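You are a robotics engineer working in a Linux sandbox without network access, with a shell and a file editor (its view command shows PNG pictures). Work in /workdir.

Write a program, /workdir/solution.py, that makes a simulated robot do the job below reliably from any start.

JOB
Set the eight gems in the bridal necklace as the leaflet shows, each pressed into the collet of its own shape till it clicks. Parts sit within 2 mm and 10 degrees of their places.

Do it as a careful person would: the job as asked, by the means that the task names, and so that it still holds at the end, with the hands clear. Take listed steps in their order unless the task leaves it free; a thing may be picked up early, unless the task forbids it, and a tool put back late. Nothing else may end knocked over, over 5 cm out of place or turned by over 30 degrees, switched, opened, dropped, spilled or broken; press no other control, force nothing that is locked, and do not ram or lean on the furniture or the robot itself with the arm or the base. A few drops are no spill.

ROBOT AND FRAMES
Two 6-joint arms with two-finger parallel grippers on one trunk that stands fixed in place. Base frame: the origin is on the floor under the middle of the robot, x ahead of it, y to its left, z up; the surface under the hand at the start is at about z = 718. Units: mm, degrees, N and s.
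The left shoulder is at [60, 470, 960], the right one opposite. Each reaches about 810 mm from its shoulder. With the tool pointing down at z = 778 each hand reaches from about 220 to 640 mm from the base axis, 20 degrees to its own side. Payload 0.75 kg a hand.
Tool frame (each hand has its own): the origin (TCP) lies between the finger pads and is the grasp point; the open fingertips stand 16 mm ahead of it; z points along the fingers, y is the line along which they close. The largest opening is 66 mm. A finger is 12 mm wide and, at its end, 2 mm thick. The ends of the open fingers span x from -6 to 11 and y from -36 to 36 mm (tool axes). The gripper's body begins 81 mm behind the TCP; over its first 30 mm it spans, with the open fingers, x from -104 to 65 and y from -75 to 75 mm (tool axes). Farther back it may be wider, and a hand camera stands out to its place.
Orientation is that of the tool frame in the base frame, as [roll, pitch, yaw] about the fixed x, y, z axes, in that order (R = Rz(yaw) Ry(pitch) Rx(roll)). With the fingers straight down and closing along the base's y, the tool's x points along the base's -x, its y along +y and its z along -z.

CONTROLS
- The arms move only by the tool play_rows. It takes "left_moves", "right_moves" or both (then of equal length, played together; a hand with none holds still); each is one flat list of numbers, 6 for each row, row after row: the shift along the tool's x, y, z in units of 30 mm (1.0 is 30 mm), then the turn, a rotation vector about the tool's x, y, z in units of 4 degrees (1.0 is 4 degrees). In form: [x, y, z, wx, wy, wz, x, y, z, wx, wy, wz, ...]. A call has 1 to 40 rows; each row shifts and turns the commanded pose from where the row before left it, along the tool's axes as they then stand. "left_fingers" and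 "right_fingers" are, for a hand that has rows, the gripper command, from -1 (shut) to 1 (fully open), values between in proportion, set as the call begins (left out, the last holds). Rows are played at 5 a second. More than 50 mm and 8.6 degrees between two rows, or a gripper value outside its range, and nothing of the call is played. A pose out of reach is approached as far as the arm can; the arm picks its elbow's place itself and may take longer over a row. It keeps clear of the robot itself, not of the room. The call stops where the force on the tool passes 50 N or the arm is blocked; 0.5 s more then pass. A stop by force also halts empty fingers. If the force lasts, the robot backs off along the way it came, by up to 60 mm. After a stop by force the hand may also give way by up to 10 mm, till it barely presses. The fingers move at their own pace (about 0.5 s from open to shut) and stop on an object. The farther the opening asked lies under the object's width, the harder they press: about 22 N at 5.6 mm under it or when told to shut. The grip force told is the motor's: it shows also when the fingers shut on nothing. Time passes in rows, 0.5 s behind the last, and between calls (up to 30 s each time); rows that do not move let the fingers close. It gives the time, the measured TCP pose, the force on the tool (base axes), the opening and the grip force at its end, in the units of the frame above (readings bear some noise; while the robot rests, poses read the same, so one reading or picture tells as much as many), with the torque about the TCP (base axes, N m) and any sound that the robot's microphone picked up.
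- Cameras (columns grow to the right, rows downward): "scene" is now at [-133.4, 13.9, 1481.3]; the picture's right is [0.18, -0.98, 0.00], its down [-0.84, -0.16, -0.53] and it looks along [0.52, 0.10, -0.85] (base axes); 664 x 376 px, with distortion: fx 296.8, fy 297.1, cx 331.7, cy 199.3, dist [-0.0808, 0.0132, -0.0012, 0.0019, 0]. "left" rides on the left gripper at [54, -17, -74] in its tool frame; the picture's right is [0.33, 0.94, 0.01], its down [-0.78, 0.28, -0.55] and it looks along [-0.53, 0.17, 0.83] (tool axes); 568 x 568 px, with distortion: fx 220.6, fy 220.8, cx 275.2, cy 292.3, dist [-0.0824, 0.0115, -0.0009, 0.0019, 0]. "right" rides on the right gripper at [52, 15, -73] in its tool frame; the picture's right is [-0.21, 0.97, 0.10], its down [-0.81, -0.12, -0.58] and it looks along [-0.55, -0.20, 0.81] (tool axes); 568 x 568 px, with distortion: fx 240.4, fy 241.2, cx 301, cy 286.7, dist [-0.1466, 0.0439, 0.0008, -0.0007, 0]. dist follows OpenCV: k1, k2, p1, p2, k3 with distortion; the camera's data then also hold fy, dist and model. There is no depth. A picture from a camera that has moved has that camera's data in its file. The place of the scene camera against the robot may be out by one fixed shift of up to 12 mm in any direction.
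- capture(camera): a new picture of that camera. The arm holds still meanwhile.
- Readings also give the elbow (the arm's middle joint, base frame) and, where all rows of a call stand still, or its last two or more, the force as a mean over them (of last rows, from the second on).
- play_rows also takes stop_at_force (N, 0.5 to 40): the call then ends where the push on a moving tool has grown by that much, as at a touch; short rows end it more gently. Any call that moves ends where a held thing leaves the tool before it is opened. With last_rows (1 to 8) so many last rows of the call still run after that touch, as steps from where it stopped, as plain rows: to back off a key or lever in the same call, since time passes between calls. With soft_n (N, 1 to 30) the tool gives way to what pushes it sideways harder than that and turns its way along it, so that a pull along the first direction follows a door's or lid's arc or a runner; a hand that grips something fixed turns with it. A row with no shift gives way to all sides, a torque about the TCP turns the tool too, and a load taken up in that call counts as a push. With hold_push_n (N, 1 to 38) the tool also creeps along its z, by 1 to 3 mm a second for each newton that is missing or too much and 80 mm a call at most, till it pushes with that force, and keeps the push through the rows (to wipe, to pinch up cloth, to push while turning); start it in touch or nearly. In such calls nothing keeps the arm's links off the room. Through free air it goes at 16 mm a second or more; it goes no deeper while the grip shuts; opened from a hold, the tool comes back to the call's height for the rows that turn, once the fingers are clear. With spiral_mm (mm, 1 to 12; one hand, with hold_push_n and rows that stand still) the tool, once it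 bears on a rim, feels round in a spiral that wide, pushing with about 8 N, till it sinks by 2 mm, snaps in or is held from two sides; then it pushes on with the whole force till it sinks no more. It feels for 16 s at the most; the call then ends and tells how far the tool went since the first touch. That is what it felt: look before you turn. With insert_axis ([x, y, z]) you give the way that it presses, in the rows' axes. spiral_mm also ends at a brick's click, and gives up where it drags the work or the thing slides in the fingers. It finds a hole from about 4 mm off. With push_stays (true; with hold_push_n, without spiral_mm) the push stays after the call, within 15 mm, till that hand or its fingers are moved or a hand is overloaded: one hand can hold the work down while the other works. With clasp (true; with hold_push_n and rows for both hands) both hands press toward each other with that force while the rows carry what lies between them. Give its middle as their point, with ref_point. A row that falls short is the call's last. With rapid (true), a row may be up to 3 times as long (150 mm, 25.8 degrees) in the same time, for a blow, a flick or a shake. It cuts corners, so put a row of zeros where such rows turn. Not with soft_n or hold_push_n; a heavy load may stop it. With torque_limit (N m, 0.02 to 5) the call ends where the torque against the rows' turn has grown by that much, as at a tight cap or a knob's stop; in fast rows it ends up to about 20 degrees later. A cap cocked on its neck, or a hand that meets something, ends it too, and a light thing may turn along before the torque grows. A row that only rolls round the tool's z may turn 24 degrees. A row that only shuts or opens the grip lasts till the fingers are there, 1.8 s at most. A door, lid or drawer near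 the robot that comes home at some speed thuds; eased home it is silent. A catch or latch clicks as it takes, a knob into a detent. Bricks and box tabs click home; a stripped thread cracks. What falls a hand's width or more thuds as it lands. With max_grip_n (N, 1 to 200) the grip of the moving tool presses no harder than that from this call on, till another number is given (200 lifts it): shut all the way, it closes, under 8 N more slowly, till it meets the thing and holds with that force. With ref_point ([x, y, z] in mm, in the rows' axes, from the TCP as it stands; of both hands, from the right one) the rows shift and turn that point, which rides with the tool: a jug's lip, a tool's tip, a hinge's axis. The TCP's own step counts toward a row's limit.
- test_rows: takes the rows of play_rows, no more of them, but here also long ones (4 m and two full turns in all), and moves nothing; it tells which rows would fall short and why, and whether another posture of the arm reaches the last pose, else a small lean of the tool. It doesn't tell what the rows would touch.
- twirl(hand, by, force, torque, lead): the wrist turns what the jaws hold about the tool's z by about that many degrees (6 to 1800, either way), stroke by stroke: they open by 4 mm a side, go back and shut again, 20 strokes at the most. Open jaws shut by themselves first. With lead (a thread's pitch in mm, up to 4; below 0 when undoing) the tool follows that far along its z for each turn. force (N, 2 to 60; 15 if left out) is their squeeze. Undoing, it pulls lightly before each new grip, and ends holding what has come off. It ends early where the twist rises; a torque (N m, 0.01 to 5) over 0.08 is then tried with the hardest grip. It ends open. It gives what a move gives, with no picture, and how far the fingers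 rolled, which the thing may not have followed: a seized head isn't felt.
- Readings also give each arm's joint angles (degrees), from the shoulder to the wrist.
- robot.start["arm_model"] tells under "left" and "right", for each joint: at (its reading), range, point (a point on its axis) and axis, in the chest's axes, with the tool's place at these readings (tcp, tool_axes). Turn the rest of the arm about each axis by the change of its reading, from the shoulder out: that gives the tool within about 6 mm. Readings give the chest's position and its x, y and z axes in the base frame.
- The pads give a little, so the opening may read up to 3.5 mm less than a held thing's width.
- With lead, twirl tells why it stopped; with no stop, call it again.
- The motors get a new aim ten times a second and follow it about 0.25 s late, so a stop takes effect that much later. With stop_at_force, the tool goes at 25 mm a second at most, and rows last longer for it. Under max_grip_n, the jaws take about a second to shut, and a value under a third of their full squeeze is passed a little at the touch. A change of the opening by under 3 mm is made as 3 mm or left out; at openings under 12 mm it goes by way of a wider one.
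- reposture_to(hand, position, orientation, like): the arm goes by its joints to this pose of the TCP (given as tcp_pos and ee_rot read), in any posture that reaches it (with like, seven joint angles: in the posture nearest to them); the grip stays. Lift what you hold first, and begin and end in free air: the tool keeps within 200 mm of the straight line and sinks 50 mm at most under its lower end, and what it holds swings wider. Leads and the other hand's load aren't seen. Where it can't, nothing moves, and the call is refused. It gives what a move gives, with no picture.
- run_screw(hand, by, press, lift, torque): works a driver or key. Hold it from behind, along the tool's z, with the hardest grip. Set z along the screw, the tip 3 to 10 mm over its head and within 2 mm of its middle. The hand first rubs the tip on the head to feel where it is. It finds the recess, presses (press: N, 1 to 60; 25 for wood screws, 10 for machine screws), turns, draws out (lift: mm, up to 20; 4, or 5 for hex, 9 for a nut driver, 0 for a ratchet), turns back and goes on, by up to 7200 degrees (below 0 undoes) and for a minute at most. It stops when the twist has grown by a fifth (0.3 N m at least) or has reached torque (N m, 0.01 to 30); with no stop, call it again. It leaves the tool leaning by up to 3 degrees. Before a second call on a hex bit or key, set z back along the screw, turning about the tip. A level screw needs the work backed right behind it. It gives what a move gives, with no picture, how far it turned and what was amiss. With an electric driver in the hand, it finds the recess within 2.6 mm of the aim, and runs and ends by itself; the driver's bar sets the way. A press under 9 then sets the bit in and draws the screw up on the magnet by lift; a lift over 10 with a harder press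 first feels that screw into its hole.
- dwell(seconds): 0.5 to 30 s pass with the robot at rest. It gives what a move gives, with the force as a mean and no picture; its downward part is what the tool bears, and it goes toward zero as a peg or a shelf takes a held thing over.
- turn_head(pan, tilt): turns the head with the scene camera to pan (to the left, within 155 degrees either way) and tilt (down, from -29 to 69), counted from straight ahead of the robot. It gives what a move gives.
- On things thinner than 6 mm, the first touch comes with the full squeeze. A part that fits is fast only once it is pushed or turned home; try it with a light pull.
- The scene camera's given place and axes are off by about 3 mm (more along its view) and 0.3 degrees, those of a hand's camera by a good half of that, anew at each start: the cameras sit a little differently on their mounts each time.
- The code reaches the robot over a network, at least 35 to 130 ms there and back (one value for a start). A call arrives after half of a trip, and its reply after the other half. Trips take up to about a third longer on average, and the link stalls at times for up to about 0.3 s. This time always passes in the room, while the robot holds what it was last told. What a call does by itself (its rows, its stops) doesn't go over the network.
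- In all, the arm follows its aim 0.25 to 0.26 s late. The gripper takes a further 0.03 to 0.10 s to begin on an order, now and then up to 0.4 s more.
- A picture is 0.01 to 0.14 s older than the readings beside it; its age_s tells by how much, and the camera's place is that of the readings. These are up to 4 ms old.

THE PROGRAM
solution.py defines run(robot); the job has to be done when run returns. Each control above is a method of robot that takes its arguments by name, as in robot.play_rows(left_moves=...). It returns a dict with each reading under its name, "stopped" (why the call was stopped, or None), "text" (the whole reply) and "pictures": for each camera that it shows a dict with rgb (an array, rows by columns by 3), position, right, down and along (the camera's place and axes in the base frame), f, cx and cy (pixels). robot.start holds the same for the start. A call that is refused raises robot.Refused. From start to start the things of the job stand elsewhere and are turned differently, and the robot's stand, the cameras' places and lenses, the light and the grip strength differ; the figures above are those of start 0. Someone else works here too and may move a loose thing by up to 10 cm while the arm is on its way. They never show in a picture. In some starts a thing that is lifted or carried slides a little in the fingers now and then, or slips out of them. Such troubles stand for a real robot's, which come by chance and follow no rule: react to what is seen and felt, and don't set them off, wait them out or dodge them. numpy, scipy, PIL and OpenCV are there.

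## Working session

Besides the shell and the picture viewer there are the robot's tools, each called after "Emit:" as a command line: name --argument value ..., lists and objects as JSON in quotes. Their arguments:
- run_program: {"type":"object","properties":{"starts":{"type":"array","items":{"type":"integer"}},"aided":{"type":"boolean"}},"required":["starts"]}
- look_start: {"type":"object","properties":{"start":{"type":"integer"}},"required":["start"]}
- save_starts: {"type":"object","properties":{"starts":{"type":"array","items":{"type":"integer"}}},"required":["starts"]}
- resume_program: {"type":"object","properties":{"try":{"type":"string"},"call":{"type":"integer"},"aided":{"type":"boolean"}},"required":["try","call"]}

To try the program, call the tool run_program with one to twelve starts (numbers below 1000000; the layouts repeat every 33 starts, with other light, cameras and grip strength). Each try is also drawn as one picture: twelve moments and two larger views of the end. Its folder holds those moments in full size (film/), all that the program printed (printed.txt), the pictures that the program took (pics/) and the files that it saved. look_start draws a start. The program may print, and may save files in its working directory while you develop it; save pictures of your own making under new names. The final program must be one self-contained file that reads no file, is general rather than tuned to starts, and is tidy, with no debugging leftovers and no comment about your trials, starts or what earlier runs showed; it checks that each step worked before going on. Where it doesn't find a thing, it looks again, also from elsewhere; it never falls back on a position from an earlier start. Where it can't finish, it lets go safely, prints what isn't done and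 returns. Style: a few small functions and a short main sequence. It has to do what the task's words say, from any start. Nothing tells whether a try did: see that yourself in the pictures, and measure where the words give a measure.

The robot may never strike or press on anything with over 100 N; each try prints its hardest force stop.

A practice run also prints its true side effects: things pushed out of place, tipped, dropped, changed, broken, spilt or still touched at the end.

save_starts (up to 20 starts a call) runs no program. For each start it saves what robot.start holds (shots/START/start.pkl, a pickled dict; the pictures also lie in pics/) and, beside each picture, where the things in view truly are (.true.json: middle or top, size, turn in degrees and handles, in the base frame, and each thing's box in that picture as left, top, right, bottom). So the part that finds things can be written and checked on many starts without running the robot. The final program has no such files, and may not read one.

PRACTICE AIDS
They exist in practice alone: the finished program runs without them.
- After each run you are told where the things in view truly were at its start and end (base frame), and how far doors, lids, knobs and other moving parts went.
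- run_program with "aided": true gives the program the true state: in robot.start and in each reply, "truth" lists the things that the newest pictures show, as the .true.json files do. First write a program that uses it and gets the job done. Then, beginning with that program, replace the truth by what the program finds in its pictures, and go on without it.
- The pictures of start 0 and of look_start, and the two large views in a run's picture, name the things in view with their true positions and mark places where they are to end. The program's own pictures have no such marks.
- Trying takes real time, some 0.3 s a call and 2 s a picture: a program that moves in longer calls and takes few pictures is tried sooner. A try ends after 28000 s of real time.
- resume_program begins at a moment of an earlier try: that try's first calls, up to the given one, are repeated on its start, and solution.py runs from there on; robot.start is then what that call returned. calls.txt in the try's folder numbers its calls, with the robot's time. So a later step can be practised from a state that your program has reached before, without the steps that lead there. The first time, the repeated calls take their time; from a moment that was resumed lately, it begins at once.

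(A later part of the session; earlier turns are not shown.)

```bash
cd /workdir; cat > mont.py <<'E'
import sys
from PIL import Image
def mont(files,out,cols=3,rot=0,scale=1,crop=None):
    ims=[Image.open(f).convert('RGB') for f in files]
    if crop: ims=[i.crop(crop) for i in ims]
    ims=[i.rotate(rot).resize((int(i.width*scale),int(i.height*scale)),Image.BICUBIC) for i in ims]
    w,h=ims[0].size
    W=Image.new('RGB',(w*min(cols,len(ims)),h*((len(ims)+cols-1)//cols)))
    for i,im in enumerate(ims): W.paste(im,((i%cols)*w,(i//cols)*h))
    W.save(out)
E
python3 -c "
from mont import *
mont([f'runs/004_start0/pics/{n}.png' for n in ['003_left','008_left','019_left','051_right']],'pics/m1.png',2,180,1.5)"
```

```text
(no output)
```

View /workdir/pics/m1.png

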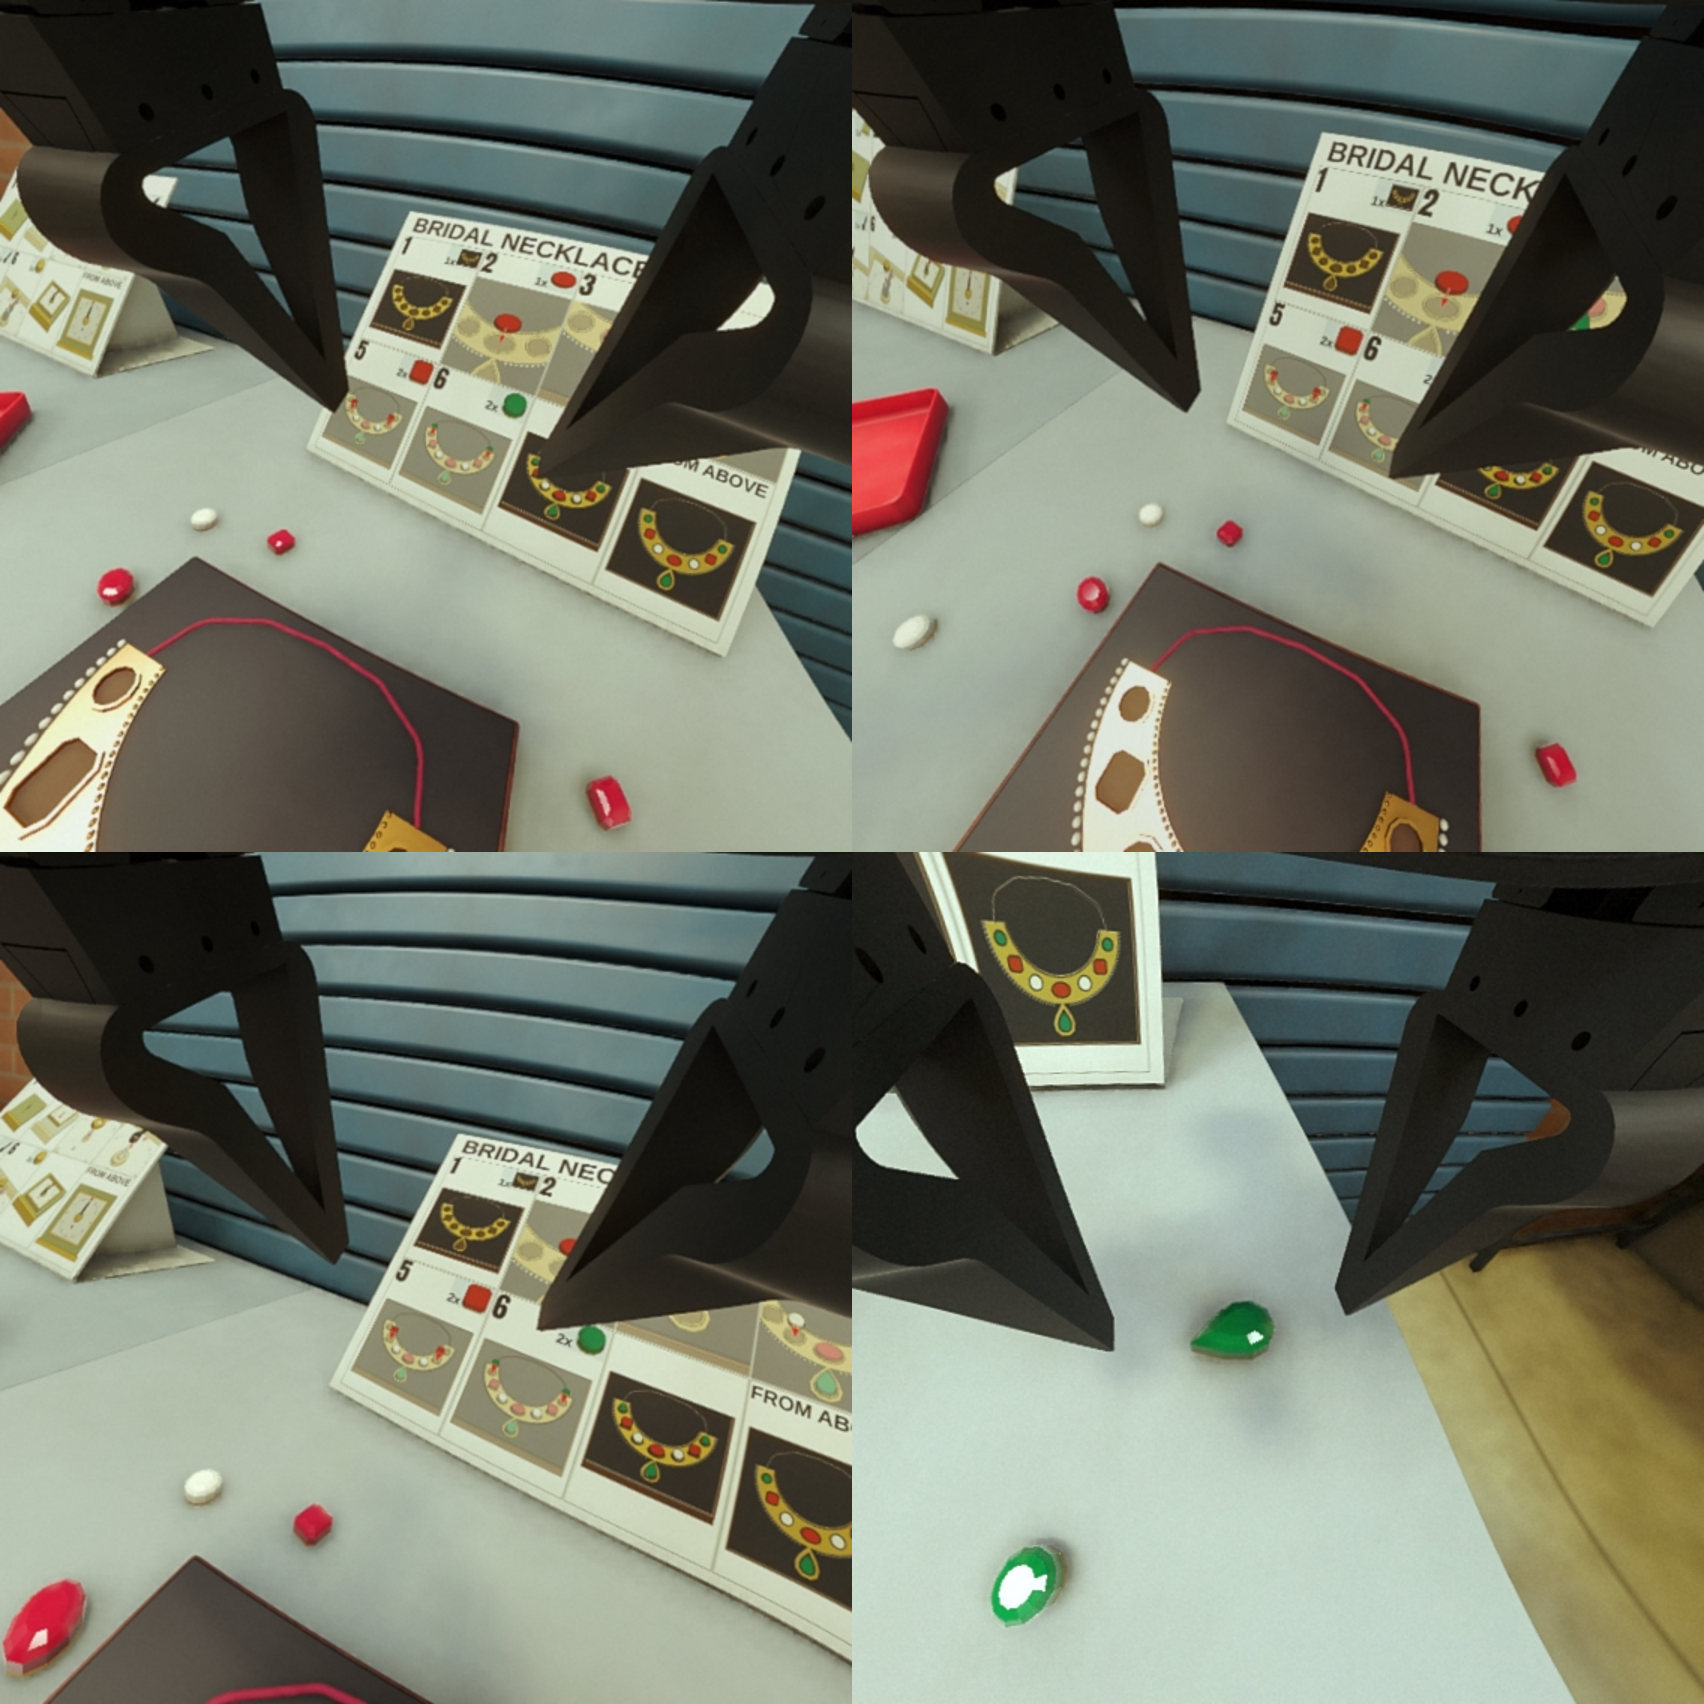

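```bash
cd /workdir; cat > solution.py <<'E'
import numpy as np, os, pickle
from scipy.spatial.transform import Rotation as Rot

def pose(r,h):
    return np.array(r[h+'_tcp_pos']), Rot.from_euler('xyz',r[h+'_ee_rot'],degrees=True).as_matrix()
LOG=[]
class Arm:
    def __init__(s,robot,h):
        s.robot=robot;s.h=h;s.p,s.R=pose(robot.start,h);s.r=robot.start
    def go(s,p,R,step=35,hold=0,**kw):
        p=np.array(p,float)
        rv=Rot.from_matrix(s.R.T@R).as_rotvec()
        n=int(max(1,np.ceil(np.linalg.norm(p-s.p)/step),np.ceil(np.degrees(np.linalg.norm(rv))/7)))
        rows=[];Rc=s.R
        for i in range(n):
            rows+=list(Rc.T@(p-s.p)/n/30)+list(np.degrees(rv)/n/4)
            Rc=Rc@Rot.from_rotvec(rv/n).as_matrix()
        rows+=[0]*6*hold
        t=s.robot.test_rows(**{s.h+'_moves':[float(v) for v in rows]})
        print('   test:',t['text'])
        s.r=s.robot.play_rows(**{s.h+'_moves':[float(v) for v in rows]},**kw)
        s.p,s.R=p,R
        q,Q=pose(s.r,s.h)
        print(s.h,'t',s.r['time'],'cmd',p.round(1),'err',(q-p).round(1),np.degrees(Rot.from_matrix(Q@R.T).as_rotvec()).round(1),'F',s.r[s.h+'_force'],s.r['stopped'],s.r[s.h+'_joint angles'],{k:v for k,v in s.r.items() if k not in s.robot.start and 'allow' not in k})
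        return s.r
def down(yaw=0,pitch=0):
    return (Rot.from_euler('z',yaw,degrees=True)*Rot.from_euler('y',-pitch,degrees=True)*Rot.from_euler('xyz',[180,0,180],degrees=True)).as_matrix()
def run(robot):
    L,R=Arm(robot,'left'),Arm(robot,'right')
    R.go([330,-330,1000],down())
    def cap(a):
        r=robot.capture(camera=a.h);LOG.append((a.h,{k:v for k,v in a.r.items() if k!='pictures'},r['pictures'][a.h]));return r
    L.go([400,40,950],down(0,-10));cap(L)
    L.go([380,60,900],down(0,-20));cap(L)
    L.go([370,60,840],down(0,-25));cap(L)
    L.go([360,60,790],down(0,-25));cap(L)
    L.go([400,110,785],down(0,-25));cap(L)
    L.go([400,40,785],down(0,0));cap(L)
    L.go([350,40,785],down(0,0));cap(L)
    L.go([450,120,785],down(0,0));cap(L)
    L.go([420,80,785],down(-50,0));cap(L)
    L.go([420,0,785],down(-50,20));cap(L)
    L.go([420,60,800],down(-90,10));cap(L)
    L.go([420,60,900],down(-90,0));cap(L)
    L.go([420,80,800],down(-150,0));cap(L)
    L.go([420,80,900],down(-150,0));cap(L)
    L.go([507,188,800],down(0,0))
    L.go([507,188,775],down(0,0));cap(L)
    L.go([507,188,775],down(-70,20));cap(L)
    L.go([440,281,775],down(0,0))
    L.go([440,281,748],down(0,0));cap(L)
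    L.go([440,281,748],down(0,30));cap(L)
    L.go([440,281,748],down(0,-25));cap(L)
    L.go([440,281,800],down(0,0),left_fingers=-1,hold=4);cap(L)
    L.go([330,330,1000],down(),left_fingers=1)
    for xy in ([440,-264],[381,-196],[513,-144]):
        R.go(xy+[790],down(0,0))
        R.go(xy+[748],down(0,0));cap(R)
        R.go(xy+[748],down(0,30));cap(R)
        if xy[0]<500:
            R.go(xy+[748],down(0,-25));cap(R)
        R.go(xy+[748],down(80,0));cap(R)
        R.go(xy+[748],down(80,35));cap(R)
        R.go(xy+[790],down(80,0))
    R.go([420,-40,790],down(30,0));cap(R)
    R.go([380,-20,790],down(0,-20));cap(R)
    R.go([400,0,850],down(90,0));cap(R)
    R.go([330,-330,1000],down())
    pickle.dump(LOG,open('log.pkl','wb'))
E
```

```text
(no output)
```

Emit:
run_program --starts '[0]' --aided true

```text
start 0: the program ran to its end; ended at 99 s after 133 calls; force stops 0; side effects: none; picture: runs/005_start0/film.png
truly, at the start (base frame, mm): oval gem middle [507.0, 188.0, 724.0], turned 64.0 degrees; drop gem middle [440.0, -264.0, 724.0], turned 7.0 degrees; round gem middle [440.0, 281.0, 724.0], turned -122.0 degrees; round gem middle [580.0, 188.0, 724.0], turned 172.0 degrees; square gem middle [513.0, -144.0, 724.0], turned -154.0 degrees; square gem middle [590.0, 116.0, 724.0], turned 71.0 degrees; small round gem middle [381.0, -196.0, 724.0], turned -145.0 degrees; small round gem middle [264.0, -181.0, 724.0], turned -171.0 degrees; necklace setting block middle [427.0, 39.0, 733.0], turned -93.0 degrees
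truly, at the end (base frame, mm): oval gem middle [507.0, 188.0, 724.0], turned 64.0 degrees; drop gem middle [440.0, -264.0, 724.0], turned 7.0 degrees; round gem middle [440.0, 281.0, 724.0], turned -122.0 degrees; round gem middle [580.0, 188.0, 724.0], turned 172.0 degrees; square gem middle [513.0, -144.0, 724.0], turned -154.0 degrees; square gem middle [590.0, 116.0, 724.0], turned 71.0 degrees; small round gem middle [381.0, -196.0, 724.0], turned -145.0 degrees; small round gem middle [264.0, -181.0, 724.0], turned -171.0 degrees; scrap tray middle [494.0, 484.0, 733.0], turned -43.0 degrees; necklace setting block middle [427.0, 39.0, 733.0], turned -93.0 degrees
9, 31.9, 0.0, 119.4, -68.9, 24.1, 114.8] {}
   test: every row is in reach
right t 68.6 cmd [ 381. -196.  748.] err [-1.   0.   2.5] [ 0.4 -0.2 -0.2] F [-8.2, -5.8, 2.8] None [34.0, 46.2, 0.0, 83.9, 14.7, 71.3, 26.7] {}
   test: every row is in reach
right t 71.8 cmd [ 381. -196.  748.] err [-1.6 -0.6 -6. ] [-0.4  1.  -0.4] F [7.8, 6.4, -6.9] None [40.4, 36.3, 0.0, 102.3, 0.4, 42.5, -39.6] {}
   test: every row is in reach
right t 73.5 cmd [ 381. -196.  748.] err [2.1 2.8 3.9] [ 0.2 -0.8  0.4] F [1.7, 1.6, 0.8] None [28.5, 31.9, 0.0, 121.6, 85.1, 26.7, -130.8] {}
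   test: every row is in reach
right t 75.3 cmd [ 381. -196.  790.] err [-2.8  0.7  2.6] [ 0.8  0.3 -0.3] F [-6.1, -5.6, 1.6] None [40.4, 29.0, 0.0, 103.2, 1.0, 47.6, -40.0] {}
   test: every row is in reach
right t 78.4 cmd [ 513. -144.  790.] err [-2.3  0.2  1.6] [0.1 0.2 0.2] F [-12.6, -8.1, 1.7] None [35.8, 52.8, 0.0, 57.3, 0.3, 70.1, 35.4] {}
   test: every row is in reach
right t 79.5 cmd [ 513. -144.  748.] err [0.1 1.6 6.3] [ 0.4 -0.1 -0.2] F [2.0, 0.8, 3.4] None [35.8, 56.7, 0.0, 57.0, 0.3, 66.0, 35.8] {}
   test: every row is in reach
right t 81.2 cmd [ 513. -144.  748.] err [ -3.   -2.9 -11. ] [-0.5  1.4 -0.8] F [9.4, 9.1, -7.3] None [42.6, 47.9, 0.0, 85.2, -39.4, 31.9, 74.4] {}
   test: every row is in reach
right t 84.6 cmd [ 513. -144.  748.] err [-1.7 -0.6  2.1] [ 0.3  0.4 -0.4] F [-13.1, -8.2, 2.7] None [35.7, 56.9, 0.0, 57.5, 0.4, 65.8, -44.2] {}
   test: every row is in reach
right t 86.4 cmd [ 513. -144.  748.] err [ -4.6  -0.2 -11.6] [-0.6  1.1  0.4] F [11.4, 5.9, -8.1] None [26.4, 49.5, 0.0, 84.4, 51.0, 36.5, -93.2] {}
   test: every row is in reach
right t 88.2 cmd [ 513. -144.  790.] err [-1.3  0.4  0.9] [ 0.6  0.3 -0.2] F [-11.9, -9.8, 2.0] None [35.6, 52.9, 0.0, 57.2, 0.6, 69.9, -44.4] {}
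   test: every row is in reach
right t 90.5 cmd [420. -40. 790.] err [-1.3 -0.6  2.2] [-0.   0.2  0.3] F [-10.7, -11.7, 1.6] None [50.1, 53.5, 0.0, 55.6, 0.1, 71.0, 19.8] {}
   test: every row is in reach
right t 92.5 cmd [380. -20. 790.] err [ 0.7 -0.8  2.2] [-0.3 -0.3  0. ] F [-13.8, -15.1, 1.2] None [49.2, 66.0, 0.0, 33.0, 14.7, 94.2, 48.6] {}
   test: every row is in reach
right t 96.0 cmd [400.   0. 850.] err [  0.   -3.1 -13.2] [-1.2  1.  -0.5] F [15.6, 20.0, -2.1] None [53.9, 57.6, 0.0, 38.9, 0.0, 85.0, -35.6] {}
   test: every row is in reach
right t 99.4 cmd [ 330. -330. 1000.] err [ 0.9  1.5 -0.9] [0.4 0.1 0.2] F [7.1, 3.9, 1.5] None [27.3, -8.8, 0.0, 111.7, 0.4, 77.1, 26.9] {}
```

```bash
cd /workdir; grep -v "every row is" runs/005_start0/printed.txt | cut -c1-260 | head -24; python3 -c "
from mont import *
import glob
f=sorted(glob.glob('runs/005_start0/pics/*.png'))[3:]
print(len(f))
mont([f[i] for i in (1,2,3,4,6,8)],'pics/m1.png',3,180,1.1)"
```

```text
right t 1.9 cmd [ 330. -330. 1000.] err [-1.1  0.8 -2.6] [ 0.   0.3 -0.1] F [8.2, 3.1, 2.0] None [27.5, -8.9, 0.0, 112.1, 0.2, 77.1, 27.6] {}
left t 3.6 cmd [400.  40. 950.] err [-2.3 -0.9  0. ] [ 0.3 -0.2 -0.4] F [-12.3, 14.3, -3.8] None [49.3, 52.7, 0.0, 27.2, 7.5, 106.7, 50.7] {}
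left t 4.8 cmd [380.  60. 900.] err [  0.3  -0.2 -13.7] [ 1.4  0.7 -0. ] F [17.3, -18.1, -0.5] None [46.7, 51.3, 0.0, 44.1, 14.3, 99.9, 47.4] {}
left t 5.9 cmd [370.  60. 840.] err [ 0.5 -3.8  3.7] [-0.1 -0.4 -0.2] F [2.3, -2.0, 3.8] None [46.4, 54.0, 0.0, 48.1, 17.6, 95.2, 45.1] {}
left t 7.1 cmd [360.  60. 790.] err [ 2.3 -3.8  4.5] [-0.1 -0.4 -0.1] F [1.5, -1.7, 3.0] None [47.0, 56.3, 0.0, 53.3, 17.9, 87.8, 43.4] {}
left t 8.3 cmd [400. 110. 785.] err [ 6.1 -2.  -1.3] [-0.3 -0.1  0.6] F [4.2, -3.2, 0.1] None [39.9, 56.4, 0.0, 55.4, 16.1, 87.6, 37.0] {}
left t 9.9 cmd [400.  40. 785.] err [ -4.6   0.2 -11.2] [ 0.8  1.3 -0.5] F [12.3, -14.8, -5.1] None [51.8, 53.0, 0.0, 60.6, 0.6, 67.9, 51.0] {}
left t 11.1 cmd [350.  40. 785.] err [ -2.5  -0.4 -10. ] [ 1.1  0.7 -0.3] F [9.6, -13.8, -5.0] None [56.2, 47.0, 0.0, 72.1, 0.1, 62.2, 55.8] {}
left t 12.6 cmd [450. 120. 785.] err [-1.9  1.8 -3.7] [0.5 0.5 0.4] F [-5.0, 4.3, -1.2] None [41.9, 46.7, 0.0, 71.4, 0.0, 62.6, 42.2] {}
left t 15.0 cmd [420.  80. 785.] err [-0.5 -0.5  1.9] [0.  0.1 0.3] F [-9.8, 9.9, 0.7] None [47.3, 47.6, 0.0, 68.5, 0.2, 64.1, -2.5] {}
left t 16.4 cmd [420.   0. 785.] err [-0.9 -1.4  1.9] [-0.1  0.1 -0.2] F [2.1, -3.1, 2.9] None [53.0, 47.5, 0.0, 71.2, -1.2, 41.4, 3.5] {}
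left t 18.5 cmd [420.  60. 800.] err [ -2.2   3.5 -13.9] [1.1 1.  0.1] F [0.1, 0.2, -6.4] None [46.1, 45.9, 0.0, 72.4, 8.2, 56.1, -47.9] {}
left t 19.9 cmd [420.  60. 900.] err [ -0.2   2.8 -14.6] [ 0.6  1.1 -0.2] F [0.0, 0.3, -5.2] None [48.4, 44.2, 0.0, 55.1, 0.4, 82.0, -41.9] {}
left t 22.4 cmd [420.  80. 800.] err [ 0.5 -3.5  4.9] [-0.4 -0.3  0.1] F [1.7, -1.4, 3.4] None [47.5, 46.0, 0.0, 67.7, 0.0, 65.7, -102.5] {}
left t 23.9 cmd [420.  80. 900.] err [ -2.5   2.4 -14.7] [1.  1.  0.1] F [0.3, -1.2, -5.7] None [47.3, 40.4, 0.0, 62.0, 0.0, 79.0, -102.7] {}
left t 29.1 cmd [507. 188. 800.] err [-0.4 -2.6  4.3] [-0.5  0.1 -0.5] F [-3.2, 1.6, 3.4] None [32.3, 45.6, 0.0, 68.7, 0.5, 65.6, 31.6] {}
left t 30.0 cmd [507. 188. 775.] err [ 1.8 -3.4  6.1] [-0.6 -0.1 -0.3] F [2.3, -0.9, 3.8] None [32.3, 48.0, 0.0, 68.9, 0.6, 62.7, 31.7] {}
left t 33.0 cmd [507. 188. 775.] err [-3.  -2.9 -9.7] [ 0.2  1.2 -0.3] F [12.4, -6.9, -6.0] None [27.5, 42.2, 0.0, 86.7, 21.9, 39.4, -58.2] {}
left t 35.9 cmd [440. 281. 775.] err [-0.7 -4.  -5.9] [-0.2  0.8 -0.4] F [7.5, -4.8, -6.7] None [26.7, 33.1, 0.0, 101.3, 0.8, 46.2, 25.7] {}
left t 36.8 cmd [440. 281. 748.] err [ 1.8 -5.2  6.2] [-0.6 -0.1 -0.1] F [1.1, -0.9, 3.8] None [26.7, 35.0, 0.0, 101.4, 0.8, 43.2, 26.0] {}
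left t 38.6 cmd [440. 281. 748.] err [-0.1 -2.5 -3.3] [-0.4  0.8  0.5] F [5.2, -4.0, -6.2] None [34.1, 31.0, 0.0, 122.2, -83.0, 15.9, 113.9] {}
left t 41.1 cmd [440. 281. 748.] err [-0.9 -2.3  2.3] [-0.5 -0.3 -0.1] F [-9.5, 4.3, 2.6] None [22.3, 48.2, 0.0, 79.7, 9.8, 75.4, 17.6] {}
left t 43.5 cmd [440. 281. 800.] err [-2.3 -2.3 -5.1] [-0.2  1.  -0.2] F [9.7, -4.2, -5.0] None [26.6, 29.6, 0.0, 101.4, 0.8, 49.8, 25.7] {'left_mean force': [9.7, -4.69, -4.55], 'right_mean force': [6.31, 3.5, 0.78]}
left t 45.6 cmd [ 330.  330. 1000.] err [-0.8  1.1 -2.5] [-0.4  0.7 -0.2] F [1.5, -0.3, -3.0] None [26.8, -8.9, 0.0, 112.0, 0.7, 77.4, 26.5] {}
37
```

View /workdir/pics/m1.png

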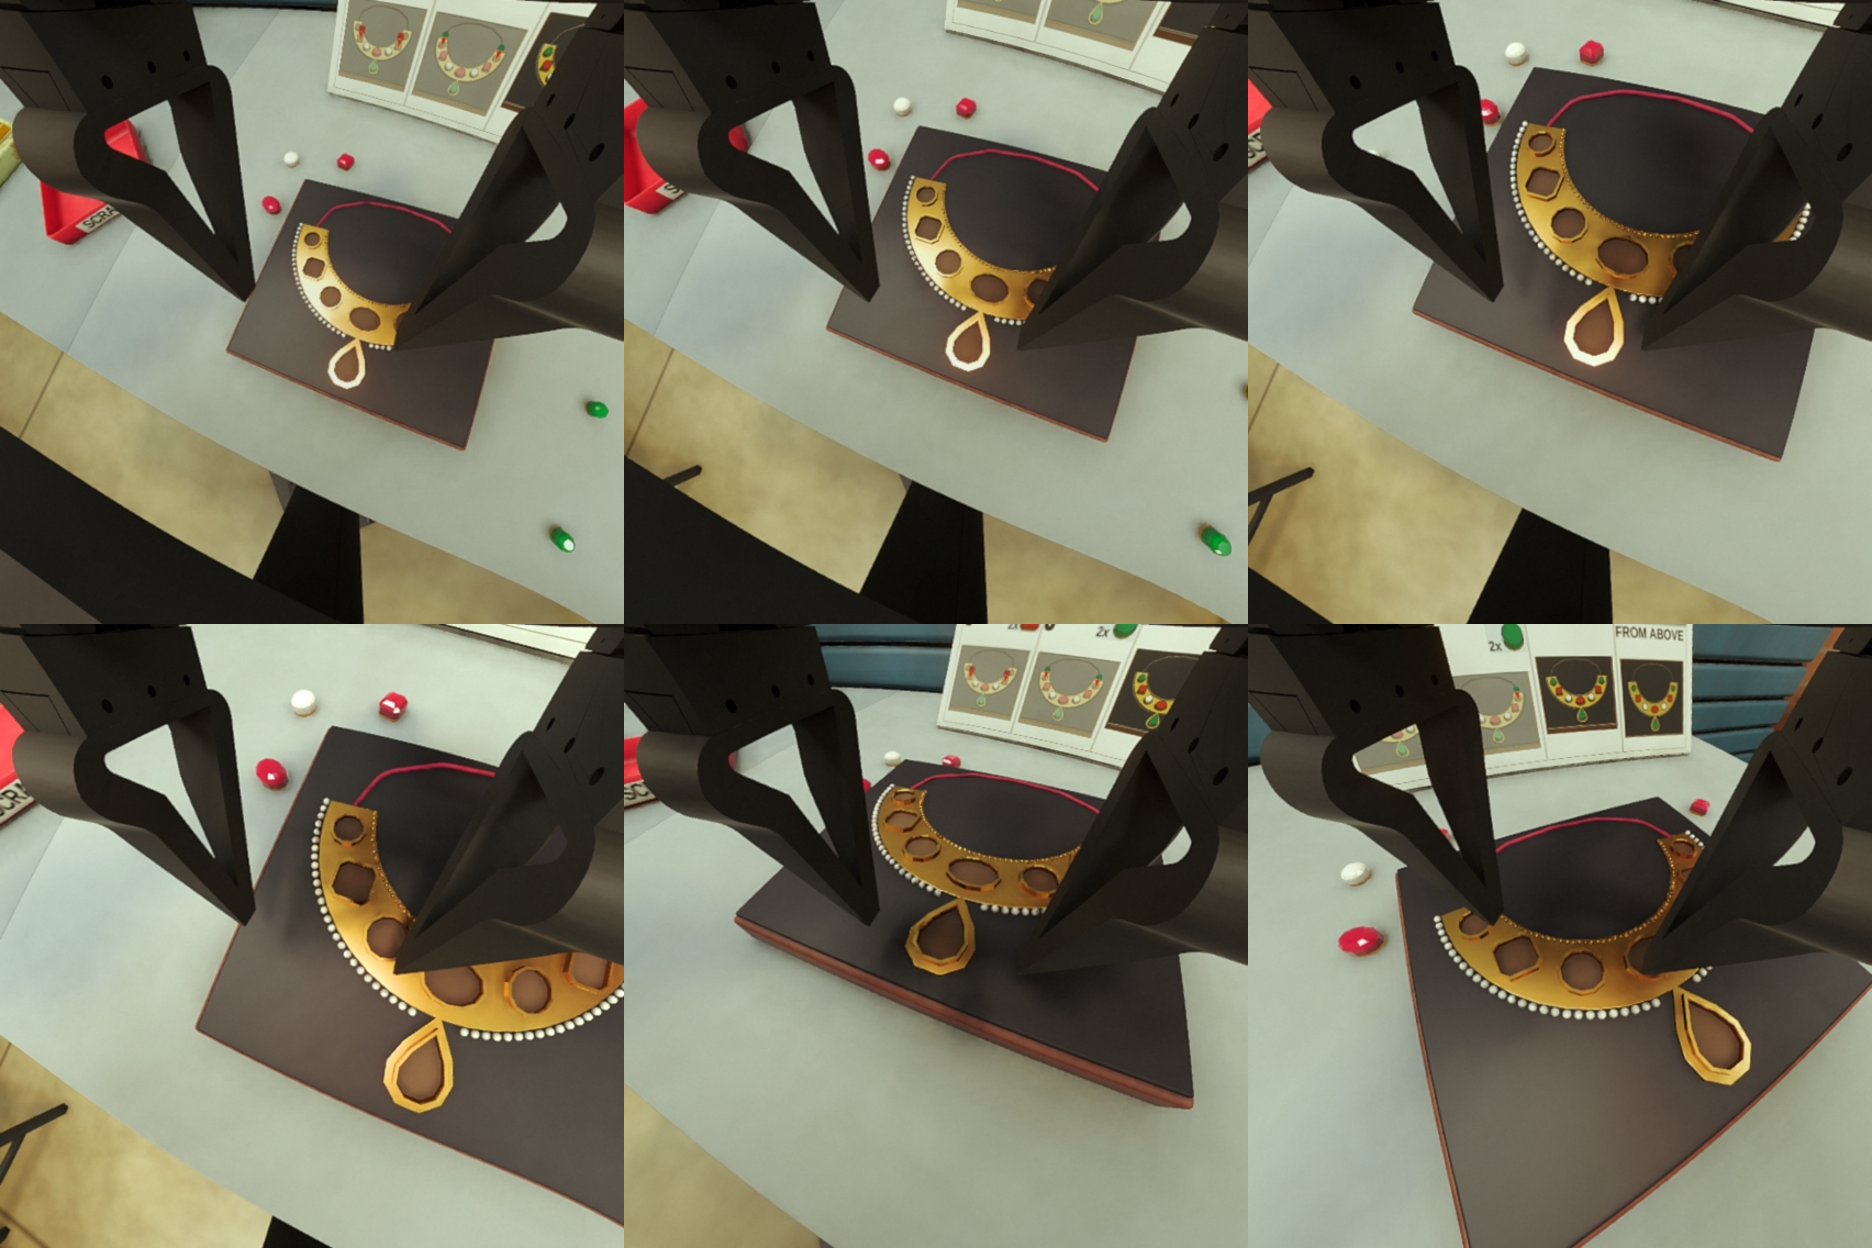

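```bash
cd /workdir; cat > vis.py <<'E'
import numpy as np, cv2, pickle
from scipy.spatial.transform import Rotation as Rot
def K(p): return np.array([[p['f'],0,p['cx']],[0,p['fy'],p['cy']],[0,0,1.]])
def camR(p): return np.array([p['right'],p['down'],p['along']]).T
def proj(p,X,R=None,t=None):
    R=camR(p) if R is None else R; t=np.array(p['position']) if t is None else t
    c=(np.atleast_2d(X)-t)@R
    x,y=c[:,0]/c[:,2],c[:,1]/c[:,2];k1,k2,p1,p2,k3=p['dist'];r=x*x+y*y;g=1+r*(k1+r*(k2+r*k3))
    return np.stack([p['f']*(x*g+2*p1*x*y+p2*(r+2*x*x))+p['cx'],p['fy']*(y*g+p1*(r+2*y*y)+2*p2*x*y)+p['cy']],1)
def tile(ims,cols):
    h=max(i.shape[0] for i in ims);w=max(i.shape[1] for i in ims)
    W=np.zeros((h*((len(ims)+cols-1)//cols),w*min(cols,len(ims)),3),np.uint8)
    for i,im in enumerate(ims):
        if im.ndim==2: im=np.dstack([im]*3)
        W[(i//cols)*h:(i//cols)*h+im.shape[0],(i%cols)*w:(i%cols)*w+im.shape[1]]=im
    return W
def save(f,im): cv2.imwrite(f,im[...,::-1])
def crop(im,c,r,z,rot=True):
    M=np.array([[1/z,0,c[0]-r],[0,1/z,c[1]-r]])
    o=cv2.warpAffine(im,M,(int(2*r*z),int(2*r*z)),flags=cv2.INTER_CUBIC|cv2.WARP_INVERSE_MAP)
    return o[::-1,::-1].copy() if rot else o
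E
python3 -c "
from vis import *
L=pickle.load(open('runs/005_start0/log.pkl','rb'))
ims=[]
for i in (14,15,16,17,20,21,22,24,25,26,27,29,30,31,32,33):
    h,r,p=L[i]; t=np.array(r[h+'_tcp_pos']); G=np.array([[507,188],[440,281],[440,-264],[381,-196],[513,-144]]); g=G[np.linalg.norm(G-t[:2],axis=1).argmin()]
    ims.append(crop(p['rgb'],proj(p,[g[0],g[1],724])[0],45,4.4))
save('pics/m1.png',tile(ims,4))
"
```

```text
(no output)
```

View /workdir/pics/m1.png

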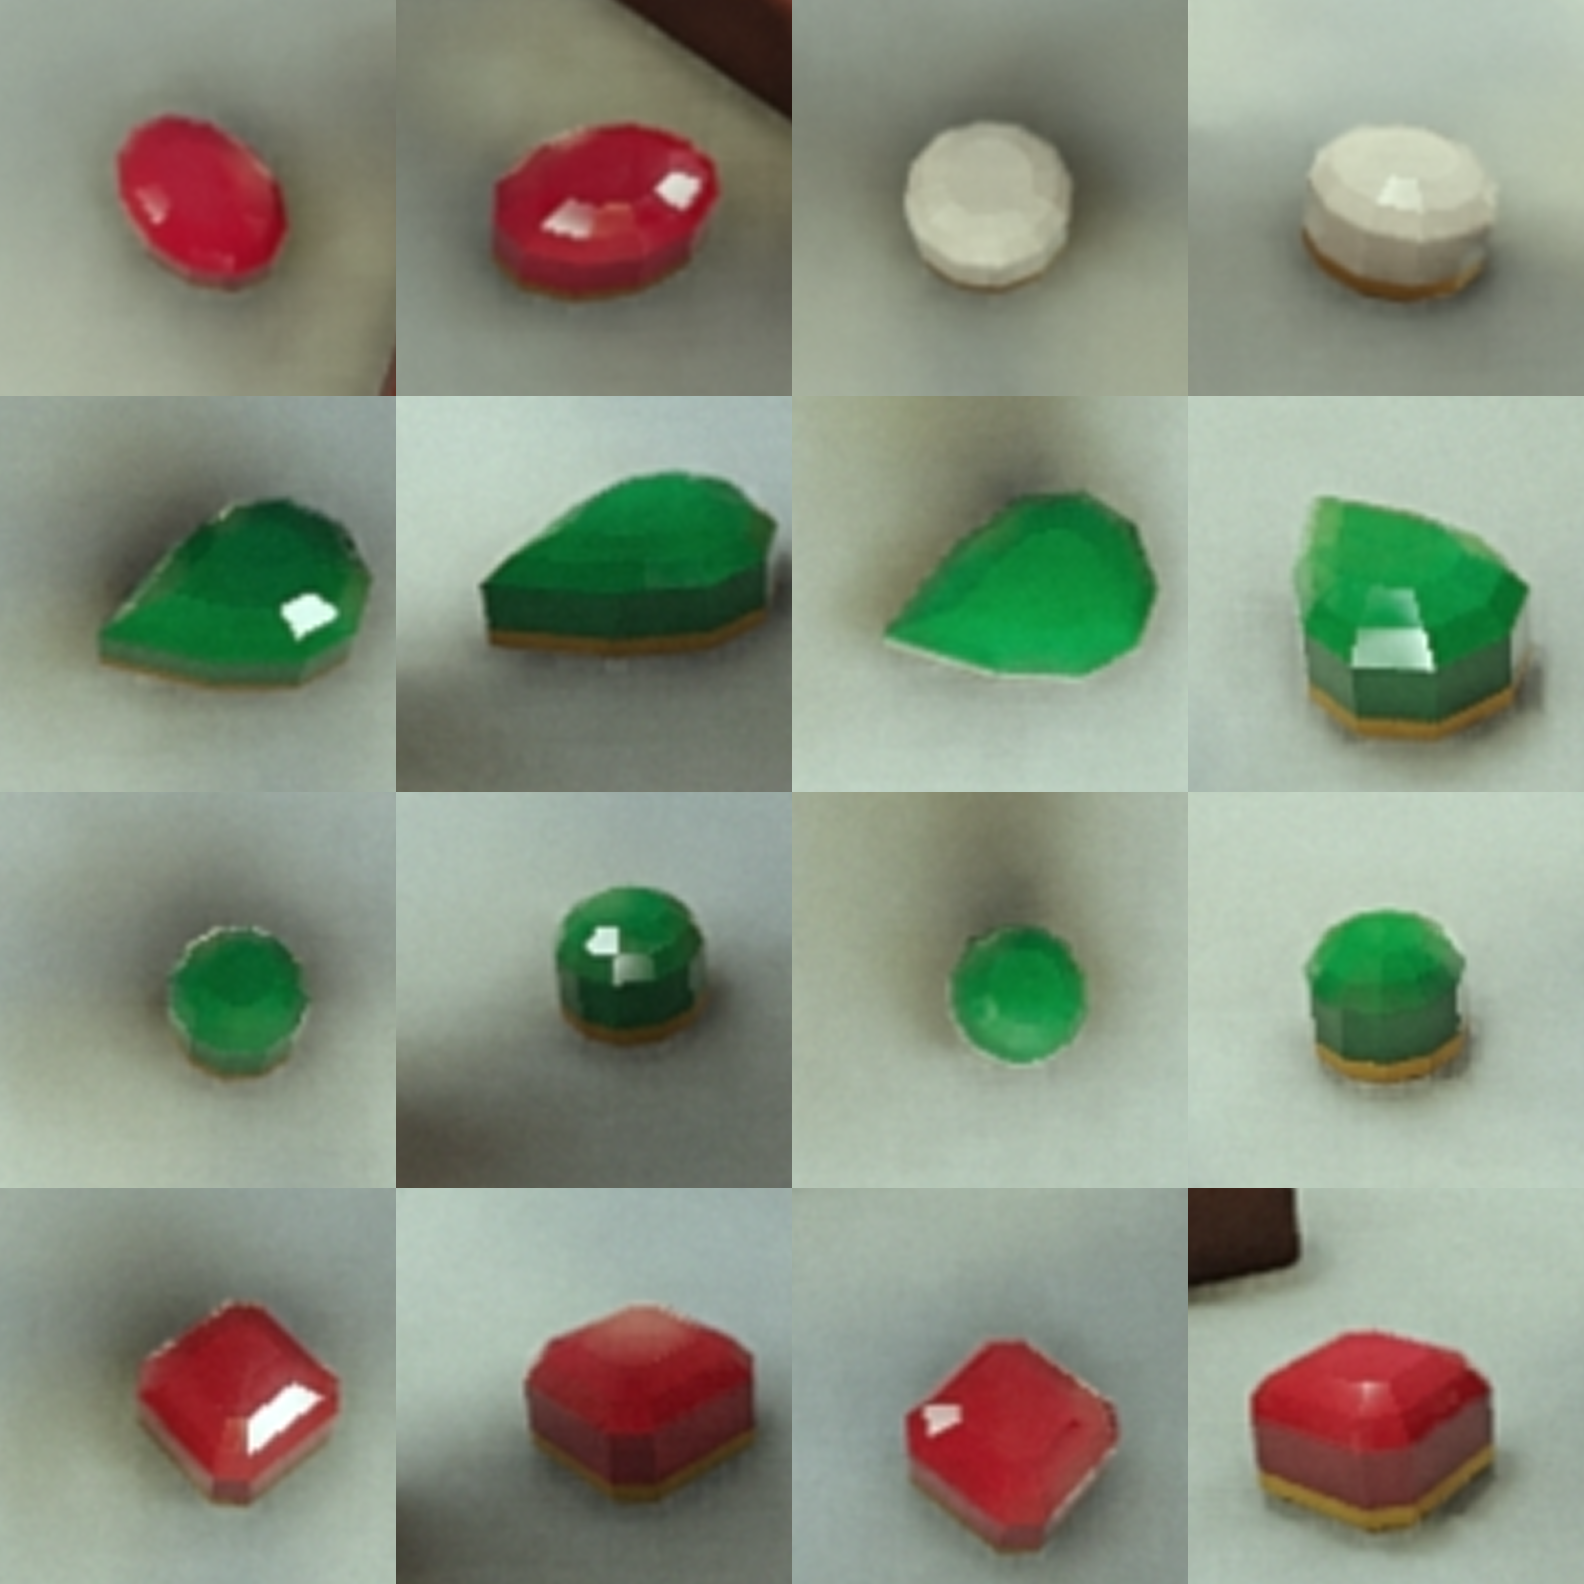

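```bash
cd /workdir; python3 -c "
from vis import *
L=pickle.load(open('runs/005_start0/log.pkl','rb'))
def c(i,x,y,r=70): return crop(L[i][2]['rgb'],(567-x/1.1,567-y/1.1),r,400/r)
save('pics/m1.png',tile([c(4,450,420,80),c(6,340,290),c(8,300,340),c(4,360,250)],2))
"
```

```text
(no output)
```

View /workdir/pics/m1.png

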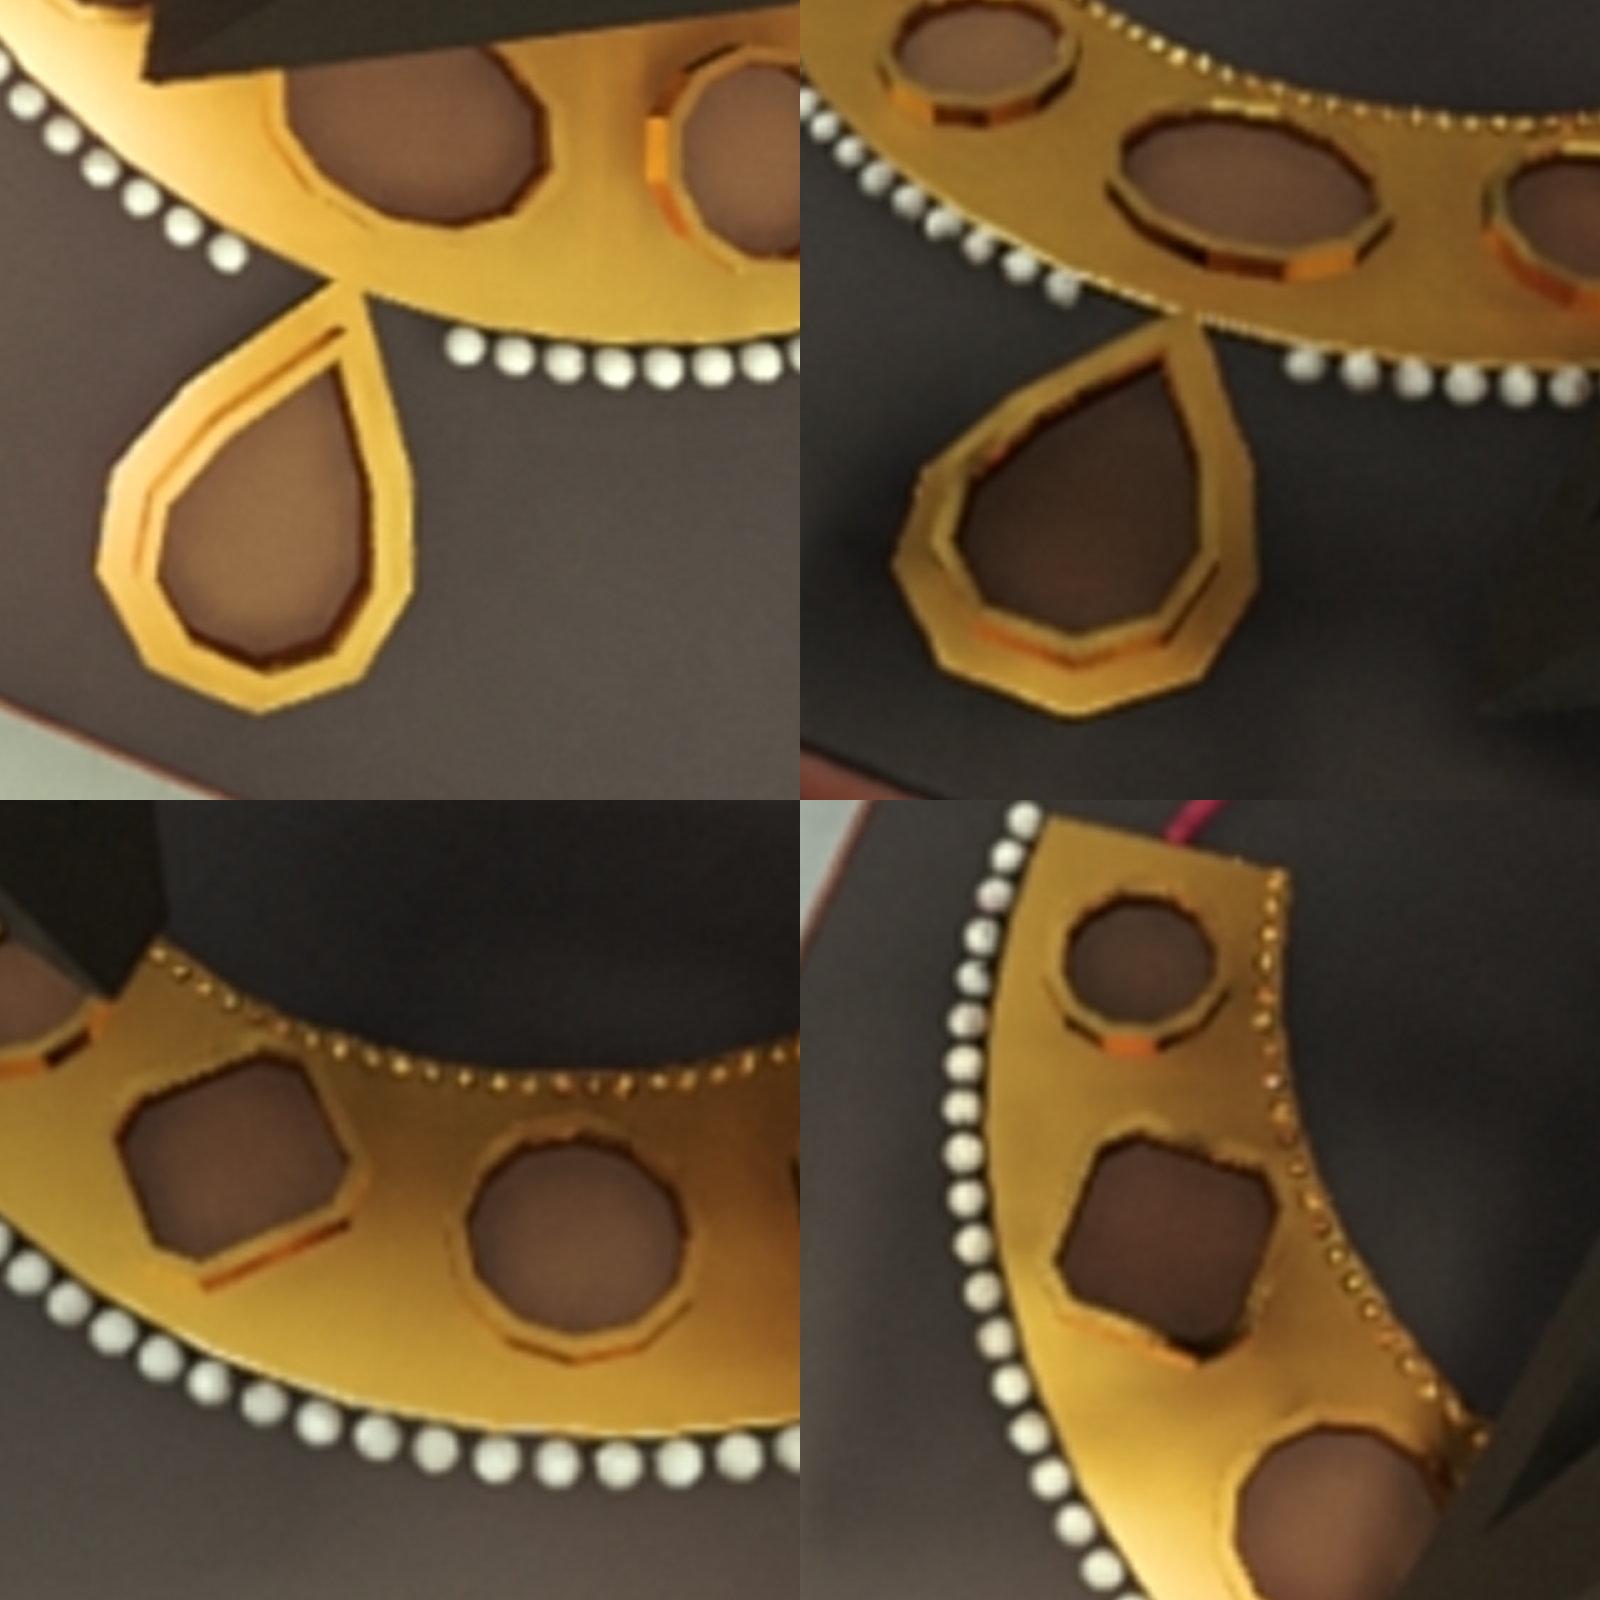

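```bash
cd /workdir; cat > sz.py <<'E'
import json,numpy as np
from scipy.optimize import linprog
D={}
def things(s):
    th={}
    for c in ['scene','left','right']:
        for t in json.load(open(f'shots/{s}/pics/000_{c}.true.json'))['things']:
            th[(t['name'],tuple(t['centre']))]=t
    return list(th.values())
if __name__=='__main__':
  for s in range(33):
    T=things(s);b=[t for t in T if 'block' in t['name']][0]
    sc=(b['size'][0]/250+b['size'][1]/225)/2
    for t in T: D.setdefault(t['name'],[]).append((np.array(t['size']),sc))
  for k,v in D.items():
    lo=np.max([(a-.5)/s for a,s in v],0);hi=np.min([(a+.5)/s for a,s in v],0)
    print(k,lo.round(2),hi.round(2))
E
python3 sz.py
cat > rect0.py <<'E'
from vis import *
L=pickle.load(open('runs/005_start0/log.pkl','rb'))
s=.968
Rb=Rot.from_euler('z',-93,degrees=True).as_matrix();tb=np.array([427,39,744.])
xs=np.arange(-150,150,.7);ys=np.arange(140,-140,-.7)
X,Y=np.meshgrid(xs,ys);P=np.stack([X,Y,0*X],-1).reshape(-1,3)*s@Rb.T+tb
ims=[]
for i in (0,2,3,4,6,8,10,11,13,34,35,36):
    p=L[i][2];uv=proj(p,P).reshape(*X.shape,2).astype(np.float32)
    im=cv2.remap(p['rgb'],uv[...,0],uv[...,1],cv2.INTER_LINEAR)
    cv2.rectangle(im,(int(25/.7),int(27.5/.7)),(int(275/.7),int(252.5/.7)),(0,255,0))
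    ims.append(im)
save('pics/m1.png',tile(ims,4))
E
python3 rect0.py
```

```text
oval gem [29.43 21.   12.5 ] [29.42 21.01 12.61]
drop gem [21.59 31.49 12.44] [21.64 31.49 12.61]
round gem [20.33 20.33 12.5 ] [20.42 20.42 12.61]
square gem [18.98 18.98 12.5 ] [19.06 19.06 12.61]
small round gem [16.01 16.01 12.5 ] [16.01 16.01 12.61]
necklace setting block [249.89 224.9   31.5 ] [250.05 225.15  31.49]
leaflet [473.44 217.01 298.98] [382.   175.18 241.29]
scrap tray [179.62 179.62  31.56] [158.18 158.18  24.93]
knurled dome nut [12.17 12.17 10.22] [13.14 13.14 11.19]
```

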